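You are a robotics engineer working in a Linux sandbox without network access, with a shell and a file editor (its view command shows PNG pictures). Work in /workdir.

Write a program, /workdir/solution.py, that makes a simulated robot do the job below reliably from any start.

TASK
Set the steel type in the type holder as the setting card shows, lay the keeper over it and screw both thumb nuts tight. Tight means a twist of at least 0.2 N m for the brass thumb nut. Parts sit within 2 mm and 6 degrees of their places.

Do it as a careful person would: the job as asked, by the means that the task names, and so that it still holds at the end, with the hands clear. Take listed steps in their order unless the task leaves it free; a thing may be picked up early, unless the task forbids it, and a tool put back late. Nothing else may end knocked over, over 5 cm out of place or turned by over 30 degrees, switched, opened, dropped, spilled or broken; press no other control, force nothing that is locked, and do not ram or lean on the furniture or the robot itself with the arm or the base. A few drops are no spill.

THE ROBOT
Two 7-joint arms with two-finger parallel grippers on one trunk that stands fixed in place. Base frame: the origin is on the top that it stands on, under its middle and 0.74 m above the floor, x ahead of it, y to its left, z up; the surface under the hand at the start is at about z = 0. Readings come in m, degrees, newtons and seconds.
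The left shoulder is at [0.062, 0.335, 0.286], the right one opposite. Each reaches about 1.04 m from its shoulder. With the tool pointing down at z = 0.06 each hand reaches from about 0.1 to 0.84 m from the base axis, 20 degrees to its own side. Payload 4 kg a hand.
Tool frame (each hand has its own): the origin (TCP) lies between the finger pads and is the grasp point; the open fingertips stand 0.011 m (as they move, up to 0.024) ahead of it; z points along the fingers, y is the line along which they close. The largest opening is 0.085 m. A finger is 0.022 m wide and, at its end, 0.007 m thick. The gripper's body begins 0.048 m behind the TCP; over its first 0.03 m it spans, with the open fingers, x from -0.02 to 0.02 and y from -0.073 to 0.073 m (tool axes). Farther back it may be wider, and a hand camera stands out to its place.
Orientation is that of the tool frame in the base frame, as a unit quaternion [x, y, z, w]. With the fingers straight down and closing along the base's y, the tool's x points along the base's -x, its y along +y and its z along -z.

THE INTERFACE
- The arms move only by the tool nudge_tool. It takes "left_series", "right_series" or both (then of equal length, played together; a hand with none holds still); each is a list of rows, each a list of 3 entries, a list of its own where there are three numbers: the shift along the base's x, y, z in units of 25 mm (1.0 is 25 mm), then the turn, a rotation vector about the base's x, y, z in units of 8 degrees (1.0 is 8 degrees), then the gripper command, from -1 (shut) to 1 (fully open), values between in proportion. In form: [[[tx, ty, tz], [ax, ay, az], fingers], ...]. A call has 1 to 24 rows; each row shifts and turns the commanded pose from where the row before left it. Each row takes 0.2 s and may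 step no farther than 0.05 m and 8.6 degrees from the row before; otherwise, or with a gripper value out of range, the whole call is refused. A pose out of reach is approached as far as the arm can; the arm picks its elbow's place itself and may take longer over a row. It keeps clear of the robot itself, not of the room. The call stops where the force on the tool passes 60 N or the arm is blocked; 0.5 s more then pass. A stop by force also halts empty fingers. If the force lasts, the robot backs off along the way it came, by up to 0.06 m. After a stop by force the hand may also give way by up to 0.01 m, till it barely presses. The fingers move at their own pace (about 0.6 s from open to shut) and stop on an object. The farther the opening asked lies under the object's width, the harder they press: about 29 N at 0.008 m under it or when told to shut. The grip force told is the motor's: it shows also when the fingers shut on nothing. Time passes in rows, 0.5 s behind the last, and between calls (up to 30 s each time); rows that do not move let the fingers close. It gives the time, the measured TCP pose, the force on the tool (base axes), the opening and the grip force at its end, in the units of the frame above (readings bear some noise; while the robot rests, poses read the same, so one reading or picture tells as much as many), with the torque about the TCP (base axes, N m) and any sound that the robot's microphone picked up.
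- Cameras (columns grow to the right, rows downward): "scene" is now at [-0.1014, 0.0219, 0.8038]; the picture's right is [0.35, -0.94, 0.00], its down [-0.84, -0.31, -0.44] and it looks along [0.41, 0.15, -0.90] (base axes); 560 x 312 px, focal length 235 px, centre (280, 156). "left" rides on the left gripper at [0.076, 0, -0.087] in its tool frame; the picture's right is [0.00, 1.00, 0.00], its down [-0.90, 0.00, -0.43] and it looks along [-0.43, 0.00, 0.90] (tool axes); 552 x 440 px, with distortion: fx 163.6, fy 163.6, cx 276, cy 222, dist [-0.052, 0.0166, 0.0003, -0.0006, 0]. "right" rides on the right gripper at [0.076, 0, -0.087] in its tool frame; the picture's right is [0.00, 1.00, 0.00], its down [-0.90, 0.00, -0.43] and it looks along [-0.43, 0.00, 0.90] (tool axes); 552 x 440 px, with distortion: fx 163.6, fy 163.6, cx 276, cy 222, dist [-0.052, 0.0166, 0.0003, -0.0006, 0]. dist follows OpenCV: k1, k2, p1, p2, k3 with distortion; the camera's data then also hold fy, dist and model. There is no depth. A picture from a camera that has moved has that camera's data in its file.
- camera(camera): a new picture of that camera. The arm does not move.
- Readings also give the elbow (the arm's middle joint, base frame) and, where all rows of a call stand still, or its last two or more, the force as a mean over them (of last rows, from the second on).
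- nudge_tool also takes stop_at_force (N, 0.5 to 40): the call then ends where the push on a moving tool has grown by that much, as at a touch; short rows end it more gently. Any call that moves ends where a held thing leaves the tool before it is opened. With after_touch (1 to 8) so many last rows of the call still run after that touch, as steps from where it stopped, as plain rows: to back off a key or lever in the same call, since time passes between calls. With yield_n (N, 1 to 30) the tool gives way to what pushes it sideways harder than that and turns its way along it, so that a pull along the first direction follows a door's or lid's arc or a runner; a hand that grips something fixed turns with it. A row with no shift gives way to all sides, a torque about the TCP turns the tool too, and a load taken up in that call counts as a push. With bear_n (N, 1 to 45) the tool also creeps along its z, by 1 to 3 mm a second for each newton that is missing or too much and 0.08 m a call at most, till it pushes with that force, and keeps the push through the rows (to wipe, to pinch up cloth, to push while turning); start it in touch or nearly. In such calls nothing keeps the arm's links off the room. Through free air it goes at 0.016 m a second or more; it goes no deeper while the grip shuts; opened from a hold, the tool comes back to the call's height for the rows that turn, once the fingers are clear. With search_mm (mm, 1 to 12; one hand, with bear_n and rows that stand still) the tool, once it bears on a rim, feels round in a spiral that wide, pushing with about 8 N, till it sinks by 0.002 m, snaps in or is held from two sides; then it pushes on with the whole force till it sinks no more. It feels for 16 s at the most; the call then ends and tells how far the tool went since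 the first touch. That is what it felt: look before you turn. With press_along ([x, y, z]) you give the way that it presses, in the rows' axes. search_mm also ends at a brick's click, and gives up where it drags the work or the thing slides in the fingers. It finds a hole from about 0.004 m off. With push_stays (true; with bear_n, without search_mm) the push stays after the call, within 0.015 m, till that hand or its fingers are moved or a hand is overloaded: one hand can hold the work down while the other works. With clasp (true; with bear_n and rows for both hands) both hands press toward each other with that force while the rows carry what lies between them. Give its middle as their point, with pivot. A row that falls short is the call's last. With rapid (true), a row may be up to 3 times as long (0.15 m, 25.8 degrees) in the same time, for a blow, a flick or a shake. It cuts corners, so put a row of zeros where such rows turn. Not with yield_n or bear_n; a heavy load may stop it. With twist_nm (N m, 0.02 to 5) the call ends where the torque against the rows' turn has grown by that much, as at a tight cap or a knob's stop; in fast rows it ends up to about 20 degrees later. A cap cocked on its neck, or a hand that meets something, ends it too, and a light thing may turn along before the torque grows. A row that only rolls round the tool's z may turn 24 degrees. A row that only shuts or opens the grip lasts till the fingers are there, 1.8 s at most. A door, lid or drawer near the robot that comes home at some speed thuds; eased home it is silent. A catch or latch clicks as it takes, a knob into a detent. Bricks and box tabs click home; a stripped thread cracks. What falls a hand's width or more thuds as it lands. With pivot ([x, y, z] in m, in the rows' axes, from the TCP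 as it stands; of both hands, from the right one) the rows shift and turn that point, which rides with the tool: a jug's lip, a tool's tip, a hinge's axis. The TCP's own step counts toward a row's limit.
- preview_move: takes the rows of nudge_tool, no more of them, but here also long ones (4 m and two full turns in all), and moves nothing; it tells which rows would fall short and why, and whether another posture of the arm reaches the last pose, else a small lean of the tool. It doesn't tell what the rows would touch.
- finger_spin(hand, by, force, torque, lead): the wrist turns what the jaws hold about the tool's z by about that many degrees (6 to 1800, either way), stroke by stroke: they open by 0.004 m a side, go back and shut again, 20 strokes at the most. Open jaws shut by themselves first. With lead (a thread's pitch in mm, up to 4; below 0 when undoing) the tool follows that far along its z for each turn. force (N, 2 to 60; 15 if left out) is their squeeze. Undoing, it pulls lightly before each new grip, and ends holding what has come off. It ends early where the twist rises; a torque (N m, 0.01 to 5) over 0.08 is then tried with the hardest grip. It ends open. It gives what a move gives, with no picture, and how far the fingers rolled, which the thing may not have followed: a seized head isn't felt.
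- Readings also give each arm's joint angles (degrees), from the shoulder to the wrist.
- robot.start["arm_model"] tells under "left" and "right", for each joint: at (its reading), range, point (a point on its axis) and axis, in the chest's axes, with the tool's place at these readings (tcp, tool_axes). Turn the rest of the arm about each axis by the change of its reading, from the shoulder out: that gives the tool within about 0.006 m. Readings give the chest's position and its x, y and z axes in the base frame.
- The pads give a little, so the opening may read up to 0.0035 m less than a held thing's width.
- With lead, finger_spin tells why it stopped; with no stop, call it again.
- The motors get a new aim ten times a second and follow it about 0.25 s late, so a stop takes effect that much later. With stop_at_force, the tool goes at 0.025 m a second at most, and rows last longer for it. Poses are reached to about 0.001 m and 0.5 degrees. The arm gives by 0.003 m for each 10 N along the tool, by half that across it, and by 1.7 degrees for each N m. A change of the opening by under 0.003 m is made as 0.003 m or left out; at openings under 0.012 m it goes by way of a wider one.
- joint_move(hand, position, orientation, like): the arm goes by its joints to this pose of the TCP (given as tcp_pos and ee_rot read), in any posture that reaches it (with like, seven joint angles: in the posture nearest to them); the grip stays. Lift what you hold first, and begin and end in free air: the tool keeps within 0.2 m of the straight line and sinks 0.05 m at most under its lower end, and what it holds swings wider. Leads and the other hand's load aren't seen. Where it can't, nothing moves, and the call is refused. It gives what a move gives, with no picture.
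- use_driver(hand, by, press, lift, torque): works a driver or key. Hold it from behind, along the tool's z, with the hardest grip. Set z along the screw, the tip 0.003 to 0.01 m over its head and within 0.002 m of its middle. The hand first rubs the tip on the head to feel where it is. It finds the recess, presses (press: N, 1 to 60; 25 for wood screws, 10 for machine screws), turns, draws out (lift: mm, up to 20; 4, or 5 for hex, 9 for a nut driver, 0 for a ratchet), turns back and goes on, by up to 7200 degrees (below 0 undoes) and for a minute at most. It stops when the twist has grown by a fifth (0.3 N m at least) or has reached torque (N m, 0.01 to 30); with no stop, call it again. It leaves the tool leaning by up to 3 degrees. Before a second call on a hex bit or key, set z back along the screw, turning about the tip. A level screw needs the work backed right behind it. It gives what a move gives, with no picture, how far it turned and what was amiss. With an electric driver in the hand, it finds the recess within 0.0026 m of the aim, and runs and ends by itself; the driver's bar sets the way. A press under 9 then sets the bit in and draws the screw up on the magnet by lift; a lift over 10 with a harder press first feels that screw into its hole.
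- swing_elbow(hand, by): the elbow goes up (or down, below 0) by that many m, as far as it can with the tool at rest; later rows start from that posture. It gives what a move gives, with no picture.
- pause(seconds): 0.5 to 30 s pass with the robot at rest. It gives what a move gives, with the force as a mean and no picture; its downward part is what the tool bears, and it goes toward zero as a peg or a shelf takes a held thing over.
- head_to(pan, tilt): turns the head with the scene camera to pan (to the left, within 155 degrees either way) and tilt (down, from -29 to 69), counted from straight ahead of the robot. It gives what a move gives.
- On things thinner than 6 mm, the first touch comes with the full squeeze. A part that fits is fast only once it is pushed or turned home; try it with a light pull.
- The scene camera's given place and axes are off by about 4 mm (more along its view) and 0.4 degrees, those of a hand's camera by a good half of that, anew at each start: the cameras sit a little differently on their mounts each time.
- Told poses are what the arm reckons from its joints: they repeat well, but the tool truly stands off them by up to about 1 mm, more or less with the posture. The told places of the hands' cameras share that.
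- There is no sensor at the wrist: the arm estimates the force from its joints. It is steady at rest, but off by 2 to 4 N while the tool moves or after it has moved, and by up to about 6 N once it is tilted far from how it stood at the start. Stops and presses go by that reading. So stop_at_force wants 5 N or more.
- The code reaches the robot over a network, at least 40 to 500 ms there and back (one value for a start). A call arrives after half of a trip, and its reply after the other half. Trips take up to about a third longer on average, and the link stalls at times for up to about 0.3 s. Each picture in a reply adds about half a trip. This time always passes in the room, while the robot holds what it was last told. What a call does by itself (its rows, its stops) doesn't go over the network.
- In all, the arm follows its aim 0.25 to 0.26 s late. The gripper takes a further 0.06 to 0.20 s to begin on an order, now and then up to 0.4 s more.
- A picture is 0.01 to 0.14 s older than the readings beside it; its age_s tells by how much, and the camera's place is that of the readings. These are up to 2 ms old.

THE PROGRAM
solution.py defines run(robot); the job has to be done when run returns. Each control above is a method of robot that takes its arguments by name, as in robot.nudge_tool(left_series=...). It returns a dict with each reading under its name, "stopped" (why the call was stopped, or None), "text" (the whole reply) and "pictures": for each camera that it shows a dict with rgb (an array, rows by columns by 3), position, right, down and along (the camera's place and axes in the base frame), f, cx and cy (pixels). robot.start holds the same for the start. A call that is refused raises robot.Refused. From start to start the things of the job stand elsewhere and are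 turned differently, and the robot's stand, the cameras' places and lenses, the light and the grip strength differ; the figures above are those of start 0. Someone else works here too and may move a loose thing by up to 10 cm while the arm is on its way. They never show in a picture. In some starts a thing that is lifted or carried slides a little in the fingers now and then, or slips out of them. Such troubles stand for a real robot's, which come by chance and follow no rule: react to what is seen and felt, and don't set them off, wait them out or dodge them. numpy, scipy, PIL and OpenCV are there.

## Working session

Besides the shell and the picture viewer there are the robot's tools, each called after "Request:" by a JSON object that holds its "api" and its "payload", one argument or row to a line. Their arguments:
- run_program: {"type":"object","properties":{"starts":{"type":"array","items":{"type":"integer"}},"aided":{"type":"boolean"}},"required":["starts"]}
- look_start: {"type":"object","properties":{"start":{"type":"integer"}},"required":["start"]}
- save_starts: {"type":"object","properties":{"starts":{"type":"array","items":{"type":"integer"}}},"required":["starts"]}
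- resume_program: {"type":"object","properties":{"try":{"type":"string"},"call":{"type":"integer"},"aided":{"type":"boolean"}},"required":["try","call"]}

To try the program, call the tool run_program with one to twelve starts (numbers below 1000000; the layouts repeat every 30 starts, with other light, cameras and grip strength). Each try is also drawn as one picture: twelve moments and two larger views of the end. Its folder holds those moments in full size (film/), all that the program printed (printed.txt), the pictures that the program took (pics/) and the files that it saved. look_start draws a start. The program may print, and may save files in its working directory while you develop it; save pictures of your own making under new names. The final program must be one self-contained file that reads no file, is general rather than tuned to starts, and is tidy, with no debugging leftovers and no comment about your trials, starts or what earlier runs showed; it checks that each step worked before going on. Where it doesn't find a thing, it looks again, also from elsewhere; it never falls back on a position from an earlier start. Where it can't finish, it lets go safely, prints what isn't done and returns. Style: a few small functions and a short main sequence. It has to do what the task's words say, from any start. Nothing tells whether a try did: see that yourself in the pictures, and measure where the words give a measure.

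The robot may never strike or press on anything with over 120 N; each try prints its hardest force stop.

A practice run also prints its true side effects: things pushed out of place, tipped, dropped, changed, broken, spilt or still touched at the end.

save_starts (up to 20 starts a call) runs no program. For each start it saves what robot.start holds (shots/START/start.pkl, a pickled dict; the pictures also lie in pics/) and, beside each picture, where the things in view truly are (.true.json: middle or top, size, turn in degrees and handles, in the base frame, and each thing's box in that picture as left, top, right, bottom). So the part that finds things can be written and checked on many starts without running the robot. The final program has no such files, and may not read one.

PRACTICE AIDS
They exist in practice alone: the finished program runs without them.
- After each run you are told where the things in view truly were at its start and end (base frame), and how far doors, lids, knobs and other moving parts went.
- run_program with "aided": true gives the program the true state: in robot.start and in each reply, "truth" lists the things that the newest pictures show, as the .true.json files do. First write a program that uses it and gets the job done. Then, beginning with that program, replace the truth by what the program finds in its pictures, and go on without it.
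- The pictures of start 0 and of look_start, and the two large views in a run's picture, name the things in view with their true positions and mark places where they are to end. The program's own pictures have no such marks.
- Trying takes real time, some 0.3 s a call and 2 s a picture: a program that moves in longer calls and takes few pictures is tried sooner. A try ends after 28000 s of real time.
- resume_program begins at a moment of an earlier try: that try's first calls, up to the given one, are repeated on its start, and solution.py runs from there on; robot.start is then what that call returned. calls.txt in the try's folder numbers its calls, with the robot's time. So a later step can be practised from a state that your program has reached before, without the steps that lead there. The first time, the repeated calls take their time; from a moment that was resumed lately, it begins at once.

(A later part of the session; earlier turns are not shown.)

```bash
cd /workdir; cat src/handling.py src/job.py
```

```text
# ---------------------------------------------------------------- taking and placing

Way = namedtuple("Way", "cost pick start width opening arm place goal", defaults=[None] * 3)
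LIFT = 0.06

# Pinches: turn of the hand on the part, depth of the fingertips under its top, its width there, play, cost.
PINCHES = {
    TYPE: [(turn, 0.008, 0.012, 0.009, 18) if turn % 180 else (turn, 0.018, 0.017, 0.015, 0) for turn in range(0, 360, 90)],
    KEEPER: [(turn, depth, 0.034, play, cost) for turn in (0, 180)
             for depth, play, cost in ((0.008, 0.016, 0), (0.008, 0.008, 20), (0.004, 0.012, 60))],
    NUT: [(turn, 0.0095, 0.027, play, cost) for turn in range(0, 360, 20) for play, cost in ((0.016, 0), (0.008, 20))]}
WAIST = {TYPE: 0.018, KEEPER: 0.0025, NUT: 0.011}      # where along its axis a fallen part is taken
SEAT_LEANS, TURNING_LEANS = {TYPE: range(-36, 37, 4), KEEPER: [0], NUT: [0]}, range(-64, 65, 8)
# Heights of a part's underside: where it meets its seat, under which it has likely and surely entered, the lowest.
ENTRY = {TYPE: (0.0228, 0.0195, 0.018, 0.014), KEEPER: (0.053, 0.04, 0.04, 0.034), NUT: (0.053, 0.0512, 0.0495, 0.044)}
SPIN_STROKE = [-45, -90, -135, -175]


def finger_points(pose, opening):
    """Points on the outside of the fingers."""
    return place_points(tool_frame(pose), [
        [x, side * (opening / 2 + out), tip_ahead(opening) - back] for x in (-0.011, 0, 0.011) for side in (-1, 1)
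        for back, out in ((0, 0), (0, 0.008), (0.012, 0.014), (0.025, 0.02), (0.04, 0.03))])


def grips(part, leans):
    """The pinches of a part with these leans of the hand; start is its frame once the pads have squared it up."""
    floor = 0.001 + (0.0 if part.shape is KEEPER else max(0.0, part.lowest))
    for turn, depth, width, play, cost in PINCHES[part.shape]:
        across = part.where[:3, :3] @ spin(turn)[:, 1]
        if abs(across[2]) > 0.72:
            continue
        start, yaw = turned(part, across, across * FLAT), np.degrees(np.arctan2(-across[0], across[1]))
        height, under, inward = (part.shape.size[2] - depth, 0, 1e-4) if part.upright else (WAIST[part.shape], 0.006, 1.5e-4)
        for lean in leans:
            pose, side = np.r_[place_points(start, height * UP) - under * UP, yaw, lean], np.sign(lean)
            corner = side * spin(yaw)[:, 0] * (0.011 - inward * abs(lean))      # the pads' lowest corner
            pose = shifted(pose, corner + tool_axes(pose) @ [0.011 * side, 0, -tip_ahead(width)])
            pose[2] += max(0.0, floor - finger_points(pose, width)[:, 2].min())
            yield Way(cost + 100 * abs(across[2]), pose, start, width, width + play)


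def placings(held, goals):
    """Those of some frames to which a hand can bring what it holds, each with the hand's pose there."""
    tools = np.reshape(goals, (-1, 4, 4)) @ inv(held)
    usable = (abs(tools[:, 2, 1]) < 0.1) & (tools[:, 2, 2] < -0.35)
    return [(goals[i], hand_pose(tools[i])) for i in np.flatnonzero(usable)]


def options(bench, part, goals, leans):
    """All ways to take a part to one of some frames, the best first."""
    others = [other for other in bench.others(bench.in_work) if other is not part and other.distance(part.middle) < 0.1]
    ways = []
    for way in grips(part, leans):
        fingers = np.vstack([finger_points(way.pick, opening) for opening in (way.opening, way.width)])
        gap = min((other.distance(fingers).min() for other in others), default=1.0)
        if gap > 0:
            ways += [way._replace(cost=way.cost + 5000 * max(0, 0.006 - gap) + max(abs(way.pick[4]), abs(place[4])),
                                  place=place, goal=goal)
                     for goal, place in placings(inv(tool_frame(way.pick)) @ way.start, goals)]
    if not ways:
        return []
    stations = np.array([[way.pick, way.place] for way in ways])
    strokes = SPIN_STROKE if part.shape is NUT and goals[0][2, 3] > KEEPER_SEATED else []
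    poses = np.hstack([stations, raised(stations, LIFT)] + [stations[:, 1:] + [0, 0, 0, turn, 0] for turn in strokes])
    found = []
    for arm in bench.arms:
        rolls = abs(arm.posture(poses.reshape(-1, 5))[2]).reshape(len(ways), -1).max(1)
        found += [way._replace(arm=arm, cost=way.cost + 1500 * max(0, 0.012 - margin) + 0.15 * max(0, roll - 90))
                  for way, margin, roll in zip(ways, arm.margin(poses), rolls) if margin > 0]
    return sorted(found, key=lambda way: way.cost)


def approach(bench, ways):
    """Bring a hand over a part by the first way that the arm can follow to its end; None if there is none."""
    for way in ways[:25]:
        arm = way.arm
        bench.use(arm)
        arm.rise_to(TRAVEL_HEIGHT)
        there, on = arm.route(arm.pose, over(way.pick)), arm.route(over(way.pick), over(way.place))
        if there is not None and on is not None and arm.in_reach(
                np.vstack([there[::3], there[-1], way.pick, there[-1], on[::3], on[-1], way.place])):
            arm.opening = way.opening
            arm.go(there)
            return way
    return None


def over(pose):
    return raised(pose, max(LIFT, TRAVEL_HEIGHT - pose[2]))


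def confirm(view, part):
    """A part's frame as a close picture shows it; None if it is not there."""
    if part.shape is TYPE:
        likeness, where = find_glyph(view, part.glyph, part.where, 0.005)
        return where if likeness > 0.33 + 0.45 * unit(view.origin - part.middle) @ part.where[:3, 2] else None
    where, fit = align([view], part.shape.edge, part.shape.outline, part.where, FLAT_SPREAD)
    return where if fit > 0.55 else None


def grasp(part, way):
    """Close the fingers on the part under the hand."""
    arm = way.arm
    arm.go(raised(way.pick, 0.035), 0.0125)
    where = confirm(arm.look(), Thing(part.shape, way.start, part.glyph)) if part.upright else way.start
    if where is None:
        raise Trouble(f"the {part.shape.name} is no longer where it was")
    pick, part.where = hand_pose(where @ inv(way.start) @ tool_frame(way.pick)), where
    arm.go(raised(pick, 0.03), 0.008)
    arm.steer(np.zeros(3), pick[:3], [0.02, 0.008, 0.0])
    held = inv(arm.tool) @ part.where
    if abs(arm.set_opening(0.0) - way.width) > 0.004:
        raise Trouble(f"the fingers did not close on the {part.shape.name}")
    arm.part, arm.held = part, held


def see_held(views, part, held):
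    """How a part sits in the fingers, as a frame in the tool frame; None if that cannot be seen."""
    if part.shape is TYPE:
        return see_held_type(views, part.glyph, held)
    spread = [0.001, 0.001, 0.002, 1, 3, 1] if part.shape is KEEPER else [0.001, 0.001, 0.001, 0, 0, 0]
    held, fit = align(views, part.shape.edge, part.shape.outline, held, spread, 8.0, held=True)
    return held if fit > 0.55 else None


def take_aim(bench, arm, base, seat):
    """Measure the held part and what it is to go on in the same two pictures."""
    middles = arm.viewpoints(base.corners(0.006), UP, 0.13, hand_pose(base.where @ seat @ inv(arm.held)),
                             np.linspace(-0.108, 0.108, 7)[:, None] * base.where[:3, 0], share=0.5)
    pairs = [[shifted(middle, side * tool_axes(middle)[:, 1]) for side in (-0.04, 0.04)] for middle in middles[:200]]
    for pair in [pair for pair in pairs if arm.margin(pair) > 0][:12:3]:
        views = [arm.look() for side in pair if arm.try_travel(side)]
        if arm.width < 0.006:
            raise Trouble("a part slipped out of the fingers")
        if len(views) < 2:
            continue
        where, fit = align(views, base.shape.edge, base.shape.outline, base.where, [.003, .003, .001, 0, 0, 1], 3.0)
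        held = see_held(views, arm.part, arm.held)
        if fit <= 0.7:
            find_again(bench, base, views)
        elif held is not None:
            bench.shift(base, where)
            arm.held = held
            return
    raise Trouble(f"the {arm.part.shape.name} in the hand and the {base.shape.name} cannot be made out")


def hover(arm, goal):
    """Bring the held part to just above a frame."""
    arm.travel(raised(hand_pose(goal @ inv(arm.held)), 0.045))
    arm.steer(arm.held[:3, 3], goal[:3, 3], [0.027, 0.012, 0.003])


def insert(bench, arm, base, goal):
    """Lower the held part onto its seat on the base till it has entered."""
    seat = inv(base.where) @ goal
    arm.go(over(arm.pose), 0.02)
    arm.travel(over(hand_pose(goal @ inv(arm.held))))
    mouth, likely, surely, lowest = ENTRY[arm.part.shape]
    for _ in range(3):
        take_aim(bench, arm, base, seat)
        goal = base.where @ seat
        hover(arm, moved(goal, (mouth - goal[2, 3]) * UP))
        arm.feel_down(lowest)
        if arm.load_height > surely:
            arm.feel_round()
        if arm.load_height < likely:
            arm.part.where = goal
            return
        arm.go(raised(arm.pose, 0.045), 0.01)
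    raise Trouble(f"the {arm.part.shape.name} does not go onto its seat")


def let_go(arm):
    arm.set_opening(arm.width + 0.011)
    arm.part = None
    arm.go(raised(arm.pose, 0.045), 0.015)


def free_spots(bench, part):
    """Frames in which a part can stand on the bare mat, the nearest to the holder first."""
    places = sorted(lattice(0.5, 0.9, 0.04).reshape(-1, 3) + MIDDLE, key=lambda place: norm(place - bench.holder.place))
    spots = [flat_frame(*place, yaw) for place in places for yaw in range(0, 360, 45)]
    rims = np.array([place_points(spot, part.shape.outline[::3, :3])[:, :2] for spot in spots])
    return [spot for spot, room in zip(spots, bench.arms[0].clutter.query(rims)[0].min(1)) if room > 0.04][:600:5]


def on_its_side(shape, spot):
    """The frames in which a shape lies on a spot, tipped over to the front."""
    tipped = moved(moved(spot, shape.size[2] / 2 * np.array([0, 1, 0])), [0, 0, 0, 90, 0, 0])
    sides = [moved(tipped, [0, 0, 0, 0, 0, turn]) for turn in sorted({pinch[0] for pinch in PINCHES[shape]})]
    return [frame(-Thing(shape, side).lowest * UP) @ side for side in sides]


def put_down(arm, spots):
    """Set the held part down in the first of these frames that the arm can reach."""
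    arm.go(over(arm.pose) if arm.pose[2] < TRAVEL_HEIGHT else arm.pose, 0.02)
    for spot, place in placings(arm.held, spots):
        if arm.margin([place, over(place)]) > 0 and arm.try_travel(over(place)):
            lowest = min(0.0, finger_points(place, arm.width)[:, 2].min())
            hover(arm, frame((0.005 - lowest) * UP) @ spot)
            arm.feel_down(-0.006, 5.0)
            arm.part.where = spot
            return let_go(arm)
    raise Trouble(f"there is no free spot for the {arm.part.shape.name}")


def stopovers(bench, part, goals):
    """Lists of frames on the mat from which a part can go on toward its goals, the most useful list first."""
    shape, spots = part.shape, free_spots(bench, part)
    yield [spot for spot in spots if options(bench, Thing(shape, spot), goals[::3], [0])]
    if not part.upright:
        yield spots
    if shape is not KEEPER:
        lying = [(spot, on_its_side(shape, spot)) for spot in spots[:60]]
        yield [side for spot, sides in lying if options(bench, Thing(shape, sides[0]), [spot], [-40, 40, 48, 56])
               for side in sides]


def fetch(bench, part, goals, base):
    """Take a part and lower it onto one of some frames on the base; returns the arm that still holds it.

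    A part that cannot go there from where it lies is first moved to a free spot and stood up.
    """
    for _ in range(5):
        bench.take_up(part)
        upright = part.upright
        way = approach(bench, options(bench, part, goals, SEAT_LEANS[part.shape]) if upright else [])
        if way:
            grasp(part, way)
            insert(bench, way.arm, base, way.goal)
            return way.arm
        for spots in stopovers(bench, part, goals):
            way = approach(bench, options(bench, part, spots, TURNING_LEANS))
            if way:
                break
        else:
            break
        grasp(part, way)
        put_down(way.arm, [way.goal] + spots)
        if not (upright and part.upright):
            look_for(bench, part)
    raise Trouble(f"no hand can take the {part.shape.name} to its place")


def clear_hand(bench):
    """After a mishap, put down what is still held and lift the hand clear."""
    arm = bench.busy
    if arm is None:
        return
    arm.reply = bench.robot.pause(seconds=1.0)
    if arm.part and arm.width > 0.006:
        spots = free_spots(bench, arm.part)
        put_down(arm, spots + [side for spot in spots for side in on_its_side(arm.part.shape, spot)])
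    elif arm.part:
        arm.part.where, arm.part = arm.tool @ arm.held, None
    if not arm.opening:
        arm.set_opening(arm.width + 0.011)
    arm.rise_to(TRAVEL_HEIGHT)


# ---------------------------------------------------------------- the job

TWIST = 0.25                         # N m
THREAD_PITCH = 1.25                  # mm
NUT_SEATED = KEEPER_SEATED + KEEPER.size[2]


def pocket(bench, index):
    return moved(bench.holder.where, POCKETS[index])


def is_set(bench, index):
    miss = inv(pocket(bench, index)) @ bench.line[index].where
    return norm(miss[:3, 3]) < 0.005 and min(miss[0, 0], miss[2, 2]) > 0.95


def check_type(bench, view, index):
    piece = bench.line[index]
    if find_glyph(view, piece.glyph, pocket(bench, index), 0.003)[0] < 0.7:
        bench.take_up(piece)
        raise Trouble("a piece of type does not stand in its pocket")


def set_line(bench):
    """Set the type that the card shows, first all that the working arm can take, and check the line."""
    def needs_other_arm(index):
        ways = options(bench, bench.line[index], [pocket(bench, index)], SEAT_LEANS[TYPE])
        return not ways or ways[0].arm is not bench.busy

    missing = [index for index in range(len(POCKETS)) if not is_set(bench, index)]
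    for index in sorted(missing, key=lambda index: (bench.line[index] is not bench.in_work, needs_other_arm(index))):
        arm = fetch(bench, bench.line[index], [pocket(bench, index)], bench.holder)
        let_go(arm)
        check_type(bench, arm.look(), index)
    view = locate(bench, bench.holder)
    for index in range(len(POCKETS)):
        check_type(bench, view, index)


def seats_on_holder(bench, place, step):
    return [moved(bench.holder.where, [*place, 0, 0, turn]) for turn in range(0, 360, step)]


def keeper_is_seated(bench):
    """Whether the keeper lies level on the studs' bosses, by what is known of it."""
    miss = inv(bench.holder.where) @ moved(bench.keeper.where, -KEEPER_SEATED * UP)
    return np.all(abs(miss[:3, 3]) < 0.003) and min(abs(miss[0, 0]), miss[2, 2]) > np.cos(np.radians(1.5))


def lay_keeper(bench):
    keeper, holder = bench.keeper, bench.holder
    if bench.in_work is not keeper:
        bench.take_up(keeper)
        locate(bench, keeper)
    if not keeper_is_seated(bench):
        let_go(fetch(bench, keeper, seats_on_holder(bench, KEEPER_SEATED * UP, 180), holder))
    views = list(bench.views(np.r_[holder.corners(0.01), keeper.corners()], count=2))
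    holder.where = align(views, HOLDER.edge, HOLDER.outline, holder.where, FLAT_SPREAD)[0]
    keeper.where, fit = align(views, KEEPER.edge, KEEPER.outline, keeper.where, [0.003, 0.003, 0.004, 0, 2, 1])
    if fit < 0.6 or not keeper_is_seated(bench):
        raise Trouble("the keeper does not lie flat over the type")


def spin_nut(arm, by):
    """Turn the nut stroke by stroke along its thread; returns whether that ended early."""
    arm.reply = arm.robot.finger_spin(hand=arm.side, by=by, force=15 if by > 0 else 40,
                                      torque=TWIST if by > 0 else 0.5, lead=np.sign(by) * THREAD_PITCH)
    arm.aim, arm.opening = arm.tool, arm.width if arm.width > NUT.size[0] + 0.005 else 0.0
    return bool(arm.reply["stopped"])


def resists_twist(arm, grip, roll):
    """Turn the nut on with the hardest grip; returns whether the twist then rises as at a tight nut.

    Each stroke begins at the pose grip, in which the wrist's last joint stands at roll.
    """
    for twist in (1.0, 1.0, TWIST):
        rolled = arm.roll - roll
        rolled += wrap(arm.pose[3] - grip[3] - rolled)
        arm.go([grip + [0, 0, 0, turn, 0] for turn in np.linspace(rolled, 0, 4)])
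        arm.set_opening(0.0)
        arm.play(arm.rows(grip + [0, 0, 0, -60, 0], 1.0, 4.0), twist_nm=twist)
        arm.aim, resisted = arm.tool, bool(arm.reply["stopped"]) and abs(arm.width - NUT.size[0]) < 0.004
        arm.set_opening(NUT.size[0] + 0.015)
    return resisted


def tighten(arm):
    """Spin the nut in the fingers down its stud; returns whether it came tight on the keeper."""
    above, roll = arm.load_height - NUT_SEATED, arm.roll
    seated, arm.part = raised(arm.pose, arm.tool[2, 3] - arm.pose[2] - above), None
    for _ in range(6):
        turns = above * 1000 / THREAD_PITCH
        stopped = spin_nut(arm, min(1800, 360 * turns + 240) if turns > 0.1 else 720)
        above = arm.pose[2] - seated[2]
        if stopped and above > 0.0055:
            return False
        if (stopped or above < 0) and resists_twist(arm, seated, roll):
            return True
    return False


def take_off(arm, nut):
    """Undo the nut till it is free in the fingers."""
    for _ in range(9):
        spin_nut(arm, -1800)
        if not arm.opening:
            arm.part = nut
            return
    raise DeadEnd("a thumb nut can be neither tightened nor undone")


def start_nut(bench, nut, stud):
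    """Set a nut on its stud, or take hold of it where it already sits there; returns the arm."""
    miss = place_points(inv(bench.holder.where), nut.place) - stud
    if not (nut.upright and norm(miss[:2]) < 0.004 and -0.015 < miss[2] < -0.0015):
        return fetch(bench, nut, seats_on_holder(bench, stud, 20), bench.keeper)
    way = approach(bench, options(bench, nut, [nut.where], [0]))
    if not way:
        raise Trouble("the thumb nut on its stud cannot be reached")
    grasp(nut, way)
    return way.arm


def screw_nuts(bench):
    def cost(pairs):
        ways = [options(bench, nut, seats_on_holder(bench, stud, 20), [0]) for nut, stud in pairs]
        return sum(found[0].cost if found else 1000 for found in ways)

    if bench.to_screw is None:
        bench.to_screw = min(list(zip(bench.nuts, STUDS)), list(zip(bench.nuts[::-1], STUDS)), key=cost)
    while bench.to_screw:
        nut, stud = bench.to_screw[0]
        if bench.in_work is not nut:
            bench.take_up(nut)
            locate(bench, nut)
        arm = start_nut(bench, nut, stud)
        nut.where = moved(bench.holder.where, [*stud[:2], NUT_SEATED])
        if not tighten(arm):
            take_off(arm, nut)
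            raise Trouble("a thumb nut does not come tight")
        bench.in_work, bench.to_screw = None, bench.to_screw[1:]
        arm.rise_to(TRAVEL_HEIGHT)


def persist(bench, step):
    """Do a step; after a mishap clear the hand, look for the part in work and take the step up again."""
    bench.in_work = None
    for attempt in range(12):
        try:
            if attempt:
                clear_hand(bench)
            if bench.in_work:
                look_for(bench, bench.in_work)
            return step(bench)
        except Trouble as trouble:
            reason = str(trouble)
    raise DeadEnd(reason)


def withdraw(bench):
    try:
        clear_hand(bench)
        if bench.busy:
            bench.busy.park()
    except (Trouble, bench.robot.Refused) as trouble:
        print(f"The hand could not be withdrawn: {trouble}.")


def run(robot):
    bench = Bench(robot)
    steps = [(survey, "finding the parts"), (choose_type, "reading the card"), (set_line, "setting the type"),
             (lay_keeper, "laying the keeper"), (screw_nuts, "screwing the thumb nuts tight")]
    try:
        while steps:
            persist(bench, steps[0][0])
            steps.pop(0)
    except (DeadEnd, robot.Refused) as trouble:
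        print(f"Stopped: {trouble}. Not done: {', '.join(name for _, name in steps)}.")
    withdraw(bench)
```

```bash
cd /workdir; cat src/rescue.py; cat src/devlog.py src/drops.py
```

```text
# ---------------------------------------------------------------- parts that have fallen
# A border is an array of rows, each of four vectors: a point on an edge, the direction in which the
# picture gets brighter there, and the normals of the faces that must be seen and not seen for that.

Solid = namedtuple("Solid", "metal contrast filling border")


def prism_border(corners, low, high, ends=(-1, 1), gap=0.004):
    """The border of an upright prism with these corners (anticlockwise), as it shows against a brighter ground."""
    corners = np.c_[corners, np.zeros(len(corners))]
    sides = np.roll(corners, -1, axis=0) - corners
    normals, rows = unit(np.cross(sides, UP)), []
    for corner, side, normal, earlier in zip(corners, sides, normals, np.roll(normals, 1, axis=0)):
        edges = [(corner + low * UP, (high - low) * UP, earlier)]
        edges += [(corner + (high if end > 0 else low) * UP, side, end * UP) for end in ends]
        for start, edge, other in edges:
            count = max(1, round(norm(edge) / gap))
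            for point in start + (np.arange(count)[:, None] + 0.5) / count * edge:
                rows += [[point, unit(normal + other), *faces] for faces in ((normal, other), (other, normal))]
    return np.array(rows)


def box_border(width, depth, *heights, **options):
    return prism_border(np.array([[1, 1], [-1, 1], [-1, -1], [1, -1]]) * [width / 2, depth / 2], *heights, **options)


def label_border():
    """The border of the pale label on the front of a type."""
    front = frame([0, -TYPE.size[1] / 2, 0.0215], Rotation.from_euler("x", 90, degrees=True).as_matrix())
    return np.array([[place_points(front, row[:3]), -front[:3, :3] @ row[3:], front[:3, 2], -front[:3, 2]]
                     for row in rectangle(0.0086, 0.0086, 0, corner=0.001)[::2]])


def filling(shape, cell, is_solid):
    points = voxels(shape.size, cell).reshape(-1, 3) + shape.size * UP / 2
    return points[is_solid(*abs(points.T))]


SOLIDS = {
    TYPE: Solid("steel", "green", filling(TYPE, 0.003, lambda x, y, z: (z < 0.028) | (y < 0.0063)),
                np.r_[box_border(0.012, 0.017, 0, 0.028), box_border(0.012, 0.0126, 0.028, 0.038, [1]), label_border()]),
    NUT: Solid("brass", "blue", filling(NUT, 0.0035, lambda x, y, z: np.hypot(x, y) < np.where(z < 0.006, 0.009, 0.013)),
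               prism_border(circle(0.0137, 0, 16)[:, :2], 0.006, 0.016, gap=0.006)),
    KEEPER: Solid("brass", "blue", filling(KEEPER, 0.005, lambda x, y, z: (x > 0.082) | (y > 0.007)),
                  box_border(0.24, 0.034, 0, 0.005, gap=0.012))}


def look_round(bench, place, radius, nearest, slant):
    """Pictures of the surroundings of a place, from above and from four sides."""
    ring = place + circle(radius, 0, 6)[:, :3]
    ways = [UP] + [unit(UP + slant * out) for out in circle(1, 0, 4)[:, 3:] @ spin(bench.chance.uniform(0, 90))]
    return [view for toward in ways for view in bench.views(ring, toward, nearest, 1)]


def occupancy(views, metal, points, others):
    """How well pictures agree that points are of a metal: 1 all do, 0 unseen or explained by other things."""
    alike = [other for other in others if other.shape in SOLIDS and SOLIDS[other.shape].metal == metal]
    total = np.zeros(len(points))
    for view in views:
        evidence = 2.5 * getattr(view, metal) - 1.5
        for other in alike:
            box = np.r_[other.corners(0.001), other.corners(0.001) - other.where[:3, 2] * other.shape.size[2]]
            cv2.fillConvexPoly(evidence, cv2.convexHull(view.project(box).round().astype(np.int32)), 0.0)
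        pixels = view.project(points)
        clear = view.shows(pixels)
        for other in others:
            if other not in alike:
                below = (other.corners()[:, 2].max() - points[:, 2:]) / (view.origin[2] - points[:, 2:])
                clear &= (below[:, 0] < 0) | (other.distance(points + (view.origin - points) * below) > 0.001)
        total += clear * map_coordinates(evidence, pixels[:, ::-1].T, order=1)
    return total / len(views)


class Space:
    """The space over a place on the bench as some pictures show it, into which a shape can be fitted."""

    def __init__(self, views, shape, others, place, reach, cell):
        self.views, self.size, self.solid, self.cell = views, shape.size, SOLIDS[shape], cell
        self.points = voxels([2 * reach, 2 * reach, 0.084], cell) + [*place[:2], 0.036]
        others = [other for other in others if other.distance(place) < 1.5 * reach + 0.04]
        self.values = occupancy(views, self.solid.metal, self.points.reshape(-1, 3), others).reshape(self.points.shape[:3])
        to_robot = norm(self.points[..., None, :2] - COLUMNS[:, :2], axis=-1) - COLUMNS[:, 2]
        self.values[(self.points[..., 2] < 0) | (to_robot.min(-1) < 0.035)] = -1

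    def filled(self, frames, blur):
        """For each frame, how well the shape's inside is of its metal."""
        inside = frames[:, None, :3, 3] + (self.solid.filling - self.size * UP / 2) @ frames[:, :3, :3].transpose(0, 2, 1)
        cells = np.moveaxis(inside - self.points[0, 0, 0], -1, 0) / self.cell
        return map_coordinates(gaussian_filter(self.values, blur / self.cell), cells, order=1, cval=-1).mean(1)

    def bordered(self, frames, blur):
        """For each frame, how clearly the shape's border shows."""
        point, way, seen, unseen = np.moveaxis(np.einsum("nij,bkj->nbki", frames[:, :3, :3], self.solid.border), 2, 0)
        point, total = point + (frames[:, :3, 3] - frames[:, :3, 2] * self.size[2] / 2)[:, None], 0
        for view in self.views:
            toward = unit(view.origin - point)
            which, row = np.nonzero((np.sum(toward * seen, -1) > 0.1) & (np.sum(toward * unseen, -1) < 0.1))
            dim, bright = (view.project(point[which, row] + side * (0.001 + blur) * way[which, row]) for side in (-1, 1))
            rise = np.subtract(*(map_coordinates(getattr(view, self.solid.contrast), at[:, ::-1].T, order=1) for at in (bright, dim)))
            total += np.bincount(which, view.shows(dim) * (np.tanh(rise / 0.3) - 0.25), len(frames))
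        return 8 * total / len(self.views) / len(self.solid.border)

    def fit(self, frames, steps, level=False):
        """Improve guesses of the shape's middle frame by ever smaller random changes; returns the best with its score."""
        chance, size = np.random.default_rng(0), self.size
        for step in steps:
            scores = self.filled(frames, 0.3 * step) + self.bordered(frames, 0.4 * step)
            frames = frames[np.argsort(-scores)[:25].repeat(10)]
            by = chance.normal(size=(len(frames), 6)) * step * (np.arange(len(frames)) % 10 > 0)[:, None]
            turn = by[:, 3:] / np.sqrt(size @ size - size ** 2) * (abs(frames[:, 2, :3]) if level else 1)
            frames[:, :3, 3] += np.einsum("nij,nj->ni", frames[:, :3, :3], by[:, :3] * np.sqrt(size / size.min()) / 2)
            frames[:, :3, :3] = frames[:, :3, :3] @ Rotation.from_rotvec(turn).as_matrix()
        return scores.max(), frames[0]

    def finds(self, count):
        """Fits at the places that are most of the metal, the best first."""
        blurred, found = gaussian_filter(self.values, 0.003 / self.cell), []
        for _ in range(count):
            peak = self.points[np.unravel_index(blurred.argmax(), blurred.shape)]
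            blurred[norm((self.points - peak)[..., :2], axis=-1) < 0.022] = -1
            starts = np.array([frame(peak, turn) for turn in Rotation.random(1000, 0).as_matrix()])
            found.append(self.fit(starts, np.geomspace(0.012, 0.001, 14)))
        return sorted(found, key=lambda fit: -fit[0])

    def refine(self, middle):
        """The best fit among the ways up in which the shape looks much the same; a low and level one is likelier."""
        upmost = middle[:3, abs(middle[2, :3]).argmax()]
        levelling = Rotation.align_vectors([UP * upmost[2]], [upmost])[0].as_matrix()
        fits = []
        for axes, level in ((middle[:3, :3], False), (levelling @ middle[:3, :3], True)):
            for way in Rotation.from_euler("ZX", [[turn, flip] for turn in range(0, 360, 90) for flip in (0, 180)], True):
                score, found = self.fit(frame(middle[:3, 3], axes @ way.as_matrix())[None], np.geomspace(.006, .0003, 10), level)
                fits.append((score + 0.12 * level - 10 * found[2, 3], found))
        return max(fits, key=lambda fit: fit[0])[1]


def stands_at(views, piece, where):
    """Whether pictures from several sides show a type's glyph just where it would be in a frame."""
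    return sum(find_glyph(view, piece.glyph, where, 0.0025)[0] > 0.65 for view in views) >= 3


def look_closely(bench, part, place):
    """Look for a part at a place from close by and note its frame; returns whether it is there."""
    shape, others = part.shape, bench.others(part)
    views = look_round(bench, place, shape.size.max() / 2 + 0.015, 0.125, 0.9)
    if shape is TYPE:
        seats = [moved(block.where, slot) for block in bench.blocks for slot in SLOTS]
        for where in [part.where] + seats + [moved(bench.holder.where, pocket) for pocket in POCKETS]:
            taken = any(other.shape is TYPE and other.bears(Thing(TYPE, where)) for other in others)
            if norm((where[:3, 3] - place) * FLAT) < 0.04 and not taken and stands_at(views, part, where):
                part.where = where
                return True
    space = Space(views, shape, others, place, shape.size.max() / 2 + 0.025, 0.0025 if shape is KEEPER else 0.0015)
    middle = space.refine(space.finds(3)[0][1])
    bordered, filled = space.bordered(middle[None], 0)[0], space.filled(middle[None], 0)[0]
    if bordered < 0.27 or filled < max(0.05, 0.6 - bordered):
        return False
    on_stud = shape is NUT and any(other.shape is POST and other.bears(Thing(shape, middle)) for other in others)
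    if middle[2, 2] < 0 and (shape is KEEPER or on_stud):
        middle = moved(middle, [0, 0, 2 * WAIST[shape] - shape.size[2], 180, 0, 0])
    part.where = moved(middle, -shape.size * UP / 2)
    if part.upright and shape is not TYPE:
        part.where = align(views, shape.edge, shape.outline, part.where, [0.002, 0.002, 0.003, 0, 0, 1])[0]
    sunk = [other.corners()[0, 2] - part.lowest for other in others if other.bears(part)] + [-part.lowest]
    part.where = frame(max([0.0] + [depth for depth in sunk if depth < 0.004]) * UP) @ part.where
    return True


def look_for(bench, part):
    """Find out where and which way up a part lies, in ever wider circles round where it last was."""
    for base in [bench.holder] + bench.blocks:
        if base.distance(part.middle) < 0.15 or base is bench.holder:
            locate(bench, base)
    last = part.middle * FLAT
    if look_closely(bench, part, last + min(part.middle[2], 0.03) * UP):
        return
    for place in last + np.r_[[[0, 0, 0]], circle(0.16, 0, 5)[:, :3]]:
        views = look_round(bench, place, 0.12, 0.2, 0.5)
        finds = Space(views, part.shape, bench.others(part), place, part.shape.size.max() / 2 + 0.13, 0.003).finds(8) if views else []
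        if any(score > 0.65 and look_closely(bench, part, middle[:3, 3]) for score, middle in finds[:2]):
            return
    raise Trouble(f"a {part.shape.name} has fallen and is not to be found")


# ======================= development only =======================
import pickle, time, traceback, sys
np.set_printoptions(precision=2, suppress=True, linewidth=220)
T0 = time.time(); LOG = []; SHOTS = []; DEV = dict(truth=[], bench=None, clock=0)
def say(*a): LOG.append(f"[{DEV['clock']:.0f}s {time.time()-T0:.0f}] " + ' '.join(str(x) for x in a))
def mm(v): return np.round(np.asarray(v) * 1000, 1).tolist()
class Proxy:
    def __init__(self, robot): self._r = robot; self.n = 0
    def __getattr__(self, name):
        f = getattr(self._r, name)
        if name in ('start', 'Refused'): return f
        def call(**k):
            r = f(**k); self.n += 1
            DEV['clock'] = r.get('clock', DEV['clock'])
            if name == 'camera': DEV['truth'] = r.get('truth') or []
            if r.get('stopped'): say('    #', self.n, name, 'STOP', r['stopped'][:110])
            if name == 'finger_spin': say('    #', self.n, 'spin', mm(r[k['hand'] + '_tcp_pos']), r[k['hand'] + '_width'], [l for l in r['text'].split('\n') if 'rolled' in l or 'twist' in l or 'turn' in l][:3])
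            if name == 'preview_move' and 'fall short' in r['text']: say('    preview:', r['text'][:300].replace('\n', ' | '))
            if name == 'nudge_tool': DEV['last'] = r
            if r.get('sound') or r.get('sounds'): say('    #', self.n, 'SOUND', r.get('sound') or r.get('sounds'))
            return r
        return call
KEY = {'holder': 'type holder', 'keeper': 'keeper', 'nut': 'thumb nut', 'type': ' type', 'type block': 'block'}
def true_of(shape, where):
    c = place_points(where, shape.size * UP / 2)
    T = [t for t in DEV['truth'] if (t['name'].endswith(' type') if shape is TYPE else KEY[shape.name] in t['name'] and 'leaflet' not in t['name'])]
    if not T: return None
    t = min(T, key=lambda t: norm(np.array(t['centre']) - c))
    return t if norm(np.array(t['centre']) - c) < .035 else None
def err(shape, where):
    t = true_of(shape, where)
    if t is None: return 'n/a'
    d = place_points(where, shape.size * UP / 2) - t['centre']
    return f"{t['name']} err {mm(d[:2] if shape is HOLDER else d)} yaw {wrap(heading(where) - t.get('yaw', 0)):.1f} tilt {t.get('tilt')}"
def tilt(where): return round(float(np.degrees(np.arccos(np.clip(where[2, 2], -1, 1)))), 1)
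def hook(name, after=None, before=None, owner=None):
    old = getattr(owner, name) if owner else globals()[name]
    def new(*a, **k):
        if before: before(*a, **k)
        r = old(*a, **k)
        if after: after(r, *a, **k)
        return r
    setattr(owner, name, new) if owner else globals().__setitem__(name, new)
def _look(v, arm):
    v.index = len(SHOTS)
    SHOTS.append(dict(tag=sys._getframe(2).f_code.co_name + '/' + sys._getframe(3).f_code.co_name, side=arm.side, pic=v.data, tcp=arm.read('tcp_pos'), rot=arm.read('ee_rot'), width=v.opening, q=arm.read('joint angles'), truth=DEV['truth'], pose=arm.pose, mount=arm.lens.mount.copy(), mat=arm.lens.mat, call=arm.robot.n))
hook('look', _look, owner=Arm)
hook('__init__', lambda r, b, robot: DEV.update(bench=b), owner=Bench)
hook('take_stock', lambda r, b, v: say('stock', r, r and [(t.shape.name, mm(t.place[:2]), round(heading(t.where))) for t in b.things], r and ('card', mm(b.card[:2, 3]), round(heading(b.card)))))
hook('calibrate', lambda r, b, arm: say('calibrated', arm.side, arm.lens.mount * [1e3, 1e3, 1e3, 1, 1, 1, 100], err(HOLDER, b.holder.where), 'shot', len(SHOTS)))
hook('find_again', lambda r, b, t, v, *a: say('find_again', t.shape.name, r, err(t.shape, t.where), 'shot', v[0].index))
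hook('read_glyphs', lambda r, v, b: say('read_glyphs', r is not None, 'shot', v.index))
def _assign(r, cost):
    L = -cost; rest = np.delete(L, r[1], axis=1)
    say('likeness', L[r], 'best spare', rest.max(1) if rest.size else None)
hook('linear_sum_assignment', _assign)
hook('approach', lambda r, b, ways: say('== call', b.robot.n, b.in_work.shape.name, r and (r.arm.side, 'pick', r.pick, 'place', r.place, 'goal', mm(r.goal[:3, 3]), 'cost', round(r.cost), 'of', len(ways), 'q', np.round(r.arm.read('joint angles')).astype(int).tolist())))
hook('confirm', lambda r, v, part: say('  confirm', None if r is None else (mm(r[:3, 3] - part.place), err(part.shape, r)), 'shot', v.index))
hook('grasp', lambda r, part, way: say('  picked w', way.arm.width))
def _pre_aim(b, arm, base, seat): DEV['held'] = arm.held
def _aim(_, b, arm, base, seat):
    held, r, part = DEV['held'], arm.held, arm.part
    say('  aim shot', len(SHOTS) - 1, 'change', mm(r[:3, 3] - held[:3, 3]), Rotation.from_matrix(r[:3, :3] @ held[:3, :3].T).as_rotvec(degrees=True), '| held', err(part.shape, arm.tool @ r), '| base', err(base.shape, base.where), 'z', mm(base.place[2]))
hook('take_aim', _aim, _pre_aim)
hook('keeper_is_seated', lambda r, b: say('  seated', r, mm(place_points(inv(b.holder.where), b.keeper.place)), tilt(b.keeper.where), err(KEEPER, b.keeper.where), err(HOLDER, b.holder.where)))
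hook('tighten', lambda r, arm: say('  tighten', r, mm(arm.pose[2])))
hook('resists_twist', lambda r, arm, grip, roll: say('  resists', r, 'turned', round(wrap(arm.pose[3] - grip[3]))))
hook('look_closely', lambda r, b, part, place: say('  closely at', mm(place), r, 'shot', len(SHOTS)))
hook('refine', lambda r, S, m: say('  refined', mm(r[:3, 3]), 'up', r[2, :3], 'border', S.bordered(r[None], 0), 'filled', S.filled(r[None], 0), 'views', len(S.views)), owner=Space)
hook('finds', lambda r, S, n: say('  finds', [(round(float(s), 2), mm(m[:3, 3])) for s, m in r[:3]]), owner=Space)
hook('put_down', lambda r, arm, spots: say('  put down', arm.pose))
hook('feel_round', lambda r, arm: say('  SEARCHED to', mm(arm.load_height)), owner=Arm)
hook('look_for', lambda r, b, part: say('LOOKED FOR', part.shape.name, mm(part.place), 'tilt', tilt(part.where), err(part.shape, part.where)))
def _before_feel(arm, z, *a, **k):
    if not DEV.get('aided') or not DEV.get('probe', False): return
    part, held = arm.part, arm.held; arm.look(); t = true_of(part.shape, arm.tool @ held); h = [x for x in DEV['truth'] if x['name'] == 'type holder']
    if t and h:
        H = flat_frame(*h[0]['centre'][:2], 0, h[0]['yaw']); c = place_points(inv(H), t['centre'])
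        c[0] -= {TYPE: (np.round(c[0] / .016 - .5) + .5) * .016, KEEPER: 0, NUT: .105 * np.sign(c[0])}[part.shape]
        e = arm.tool @ held; axis = H[:3, :3].T @ e[:3, 2] * part.shape.size[2] / 2
        cam = H[:3, :3].T @ arm.tool[:3, 0]
        say('  HOVER', part.shape.name, 'centre', mm(c), 'foot', mm(c - axis), 'tilt', t['tilt'], 'est', tilt(e), 'yaw', round(wrap(t['yaw'] - h[0]['yaw']), 1), 'cam', np.round(cam[:2], 1).tolist(), 'zerr', mm(place_points(e, part.shape.size * UP / 2)[2] - t['centre'][2]))
hook('feel_down', lambda r, arm, z, *a, **k: say('  felt to', mm(arm.load_height), 'F', arm.read('ft_force')), _before_feel, owner=Arm)
_fg = find_glyph
def find_glyph(view, glyph, where, reach):
    r = _fg(view, glyph, where, reach); who = sys._getframe(1).f_code.co_name
    if who not in ('<listcomp>', '<genexpr>', 'read_block'): say('     glyph', who, round(r[0], 2), mm((inv(where) @ r[1])[:2, 3]), err(TYPE, r[1]) if 'check' in who else '')
    return r
hook('find_foot', lambda r, v, where: say('     foot', round(r[0], 2), mm(place_points(inv(where), r[2]) - r[1])))
_al = align
def align(views, channel, outline, where, spread, *a, **k):
    r = _al(views, channel, outline, where, spread, *a, **k)
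    say('     align', sys._getframe(1).f_code.co_name, round(r[1], 2), mm((inv(where) @ r[0])[:3, 3]), Rotation.from_matrix((inv(where) @ r[0])[:3, :3]).as_rotvec(degrees=True))
    return r
def _played(r, arm, rows, **k):
    if not r and not arm.reply['stopped']:
        say('    SHORT', arm.side, sys._getframe(3).f_code.co_name, sys._getframe(4).f_code.co_name, 'rows', len(rows), 'pose', arm.pose, 'q', arm.read('joint angles'), 'elbow', arm.read('elbow'), [l for l in arm.reply['text'].split('\n') if not l.startswith(('left_', 'right_', 'chest', 'head', 'clock'))])
hook('play', _played, owner=Arm)
_ti = Trouble.__init__
Trouble.__init__ = lambda self, *a: (say('TROUBLE', *a, 'call', DEV['bench'].robot.n), _ti(self, *a))[1]
_run = run
def run(robot):
    DEV['aided'] = bool(robot.start.get('truth'))
    try: _run(Proxy(robot))
    except Exception:
        say(traceback.format_exc()); print(traceback.format_exc()[-600:])
    finally:
        say('end'); pickle.dump(SHOTS, open('shots.pkl', 'wb')); open('log.txt', 'w').write('\n'.join(LOG) + '\n')


# induced mishaps (development only)
MIS = dict(drop=None, rng=None, left={TYPE: 2, KEEPER: 1, NUT: 2}, p={TYPE: .2, KEEPER: .8, NUT: .6}, moves=2)
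_play0 = Arm.play
def _play1(self, rows, **options):
    if self.part and not options and MIS['drop'] is not None:
        if MIS['drop'] < len(rows):
            cut, MIS['drop'] = MIS['drop'], None
            grip = 2 * (self.width + .012) / .085 - 1
            _play0(self, rows[:cut] + [[a, b, grip] for a, b, _ in rows[cut:cut + 2]] + [[[0, 0, 0], [0, 0, 0], grip]] * 2)
            self.set_opening(0.0); MIS['left'][self.part.shape] -= 1
            say('INDUCED DROP', self.part.shape.name, mm((self.tool @ self.held)[:3, 3]))
            raise Trouble("a part slipped out of the fingers")
        MIS['drop'] -= len(rows)
    return _play0(self, rows, **options)
Arm.play = _play1
def _arm_drop(r, part, way):
    rng = MIS['rng']
    MIS['drop'] = int(rng.integers(2, 34)) if MIS['left'][part.shape] > 0 and rng.random() < MIS['p'][part.shape] else None
hook('grasp', _arm_drop)
def _no_drop(*a, **k): MIS['drop'] = None
hook('feel_down', None, _no_drop, owner=Arm)
hook('clear_hand', None, _no_drop)
_fetch0 = fetch
def fetch(bench, part, goals, base):
    rng = MIS['rng']
    if MIS['moves'] and rng.random() < (.08 if part.shape is TYPE else .25) and part.upright:
        MIS['moves'] -= 1
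        movable = [part] if part.shape is not TYPE else [b for b in bench.blocks if b.bears(part)]
        thing = bench.holder if not movable or (part.shape is TYPE and rng.random() < .4) else movable[0]
        for _ in range(300):
            a, d = rng.uniform(0, 6.3), rng.uniform(.03, .1)
            where = frame([d * np.cos(a), d * np.sin(a), 0]) @ moved(thing.where, [0, 0, 0, 0, 0, rng.uniform(-15, 15)])
            pts = place_points(where, thing.shape.outline[:, :3] * [1, 1, .5])
            rivals = [o for o in [bench.holder, bench.keeper] + bench.blocks + bench.nuts if o is not thing]
            if min(o.distance(np.c_[pts[:, :2], np.full(len(pts), o.middle[2])]).min() for o in rivals) > .01 and .13 < pts[:, 0].min() and pts[:, 0].max() < .42:
                bench.shift(thing, where); say('INDUCED MOVE', thing.shape.name, round(d, 3))
                if thing is bench.holder: goals = [pocket(bench, bench.line.index(part))]
                break
    return _fetch0(bench, part, goals, base)
_run1 = run
def run(robot):
    MIS['rng'] = np.random.default_rng(int(abs(robot.start['left_tcp_pos'][1]) * 1e4) + SEED)
    _run1(robot)
SEED = 0
```

```bash
cd /workdir; cp -r src src_v4; cat ed.py; cat off.py; cat dev.py; cat tmp/t30.py; cat tmp/t32.py
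```

```text
def sub(path, old, new):
    path='/workdir/src/'+path+'.py' if '/' not in path else path
    s=open(path).read(); assert s.count(old)==1,(path,old,s.count(old)); open(path,'w').write(s.replace(old,new))
from dev import *
g=use('motion','camera','things','glyphs','bench','handling','rescue','job'); globals().update(g)
import time
class R:
    def __init__(s,n): s.start=load(n)
def mk(n):
    L=LAY[n]; b=Bench(R(n))
    b.holder=Thing(HOLDER,flat_frame(*L['holder'],0,-90)); b.keeper=Thing(KEEPER,flat_frame(*L['keeper'][:2],.018,L['keeper'][2]))
    b.blocks=[Thing(BLOCK,flat_frame(*L[k][:2],0,L[k][2])) for k in 'AB']; b.nuts=[Thing(NUT,flat_frame(*x[:2],0,-180)) for x in L['nuts']]
    cards=[flat_frame(c[1],c[2],0,c[3])@frame([0,-.0965,0]) for c in L['cards']]
    face=lattice(.42,.3,.01).reshape(-1,3)+[0,.15,0]
    for a in b.arms:
        if cards: a.boards=cKDTree(np.vstack([place_points(c@BOARD_FACE,face) for c in cards]))
    T=[Thing(TYPE,moved(k.where,s)) for k in b.blocks for s in SLOTS]
    b.line=[T[i] for i in (6,3,11,12,0,5,7,9,13,2)]; b.spare=[t for t in T if t not in b.line]
    return b,b.line
def mk2(n):
    b,line=mk(n)
    under = moved(b.keeper.where, -KEEPER_ON_REST * UP)
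    b.rest = [Thing(REST_PLATE, under)] + [Thing(REST_BAR, moved(under, [x, 0, 0])) for x in (-0.07, 0.07)]
    pts=[place_points(t.where, voxels(t.shape.size,.005).reshape(-1,3)) for t in b.things+b.rest]
    edge=lattice(*AREA,.005).reshape(-1,3)+MIDDLE
    b.clutter=np.vstack(pts+[edge[(edge[:,0]>.6)|(edge[:,0]<.12)]])
    return b,line
import sys, pickle, numpy as np
sys.path.insert(0,'/workdir')
from shots import *
from scipy.spatial.transform import Rotation
np.set_printoptions(precision=2,suppress=True,linewidth=220,legacy='1.25')
def use(*names):
    g={}
    exec(compile(''.join(open(f'/workdir/src/{n}.py').read() for n in names),'src','exec'),g)
    return g
LAY=pickle.load(open('/workdir/layouts.pkl','rb'))
def view_of(g,s,lens):
    v=g['View'](s['pic'],lens,g['frame'](s['tcp'],Rotation.from_quat(s['rot']).as_matrix()),s['width']); v.s=s; return v
def views_of(g,S,tags,lenses=None):
    lenses=lenses if lenses is not None else {}
    return [view_of(g,s,lenses.setdefault(s['side'],g['Lens']())) for s in S if s['tag'] in tags]
exec(open('tmp/t27.py').read().split("if __name__")[0])
def mk2(n):
    b,line=mk(n)
    under = moved(b.keeper.where, -KEEPER_ON_REST * UP)
    b.rest = [Thing(REST_PLATE, under)] + [Thing(REST_BAR, moved(under, [x, 0, 0])) for x in (-0.07, 0.07)]
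    pts=[place_points(t.where, voxels(t.shape.size,.005).reshape(-1,3)) for t in b.things+b.rest]
    edge=lattice(*AREA,.005).reshape(-1,3)+MIDDLE
    b.clutter=np.vstack(pts+[edge[(edge[:,0]>.6)|(edge[:,0]<.12)]])
    return b,line
if __name__=='__main__':
  for n in (0,3,5,11,22,26):
    b,line=mk2(n); out=[]; t0=time.time()
    for i,p in enumerate(line):
        b.take_up(p)
        w=options(b,p,[pocket(b,i)],SEAT_LEANS[TYPE])
        out.append(f"{w[0].arm.side[0]}{'F' if w[0].width>.015 else 'S'}{w[0].pick[4]:.0f}/{w[0].place[4]:.0f}:{len(w)}" if w else 'NONE')
    print(n,' '.join(out),f'{time.time()-t0:.1f}'); t0=time.time()
    b.take_up(b.keeper); w=options(b,b.keeper,seats_on_holder(b,KEEPER_SEATED*UP,180),[0]); print('  keeper',len(w), w and (w[0].arm.side,w[0].pick,w[0].place,w[0].cost))
    for nut in b.nuts:
        b.take_up(nut)
        for stud in STUDS:
            w=options(b,nut,seats_on_holder(b,stud,20),[0]); print('  nut',len(w), w and (w[0].arm.side,w[0].pick,w[0].place,round(w[0].cost)),f'{time.time()-t0:.1f}'); t0=time.time()
            if not w:
                for spots in stopovers(b,nut,seats_on_holder(b,stud,20)):
                    w=options(b,nut,spots,TURNING_LEANS); print('     stop',len(spots),len(w),w and (w[0].arm.side,w[0].pick,w[0].place),f'{time.time()-t0:.1f}'); t0=time.time()
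                    if w: break
from off import *
tot=0;bad=0;t0=time.time(); rng=np.random.default_rng(1); ln=[]
for n in (22,18,19,20,9,3,26):
    b,line=mk2(n); S=pickle.load(open(f'runs/029_start{n}/shots.pkl','rb')); b.take_up(b.nuts[0])
    for i in rng.choice(len(S),60):
        s=S[i]; arm=b.arms[s['side']=='right']
        start=s['pose'].copy(); start[2]=max(start[2],.11)
        arm.aim=tool_frame(start); arm.reply=dict(arm.reply); arm.reply[f'{arm.side}_joint angles']=s['q']
        park=arm.from_polar([75.0 * arm.sign, 0.42, 0.31, 0.0, 0.0])
        o=[x for x in S if x['side']==s['side']]; other=o[rng.integers(len(o))]['pose'].copy(); other[2]=max(other[2],.11)
        for name,a,c in (('park',arm.pose,park),('from',park,start),('other',arm.pose,other)):
            r=arm.route(a,c); tot+=1
            if r is None: bad+=1; print(n,i,name,s['side'],arm.to_polar(a),arm.to_polar(c),arm.room([a,c]).min(0)*1000)
            else: ln.append(r[:,2].max())
print(bad,tot,time.time()-t0,np.percentile(ln,[50,90,99,100]))
```

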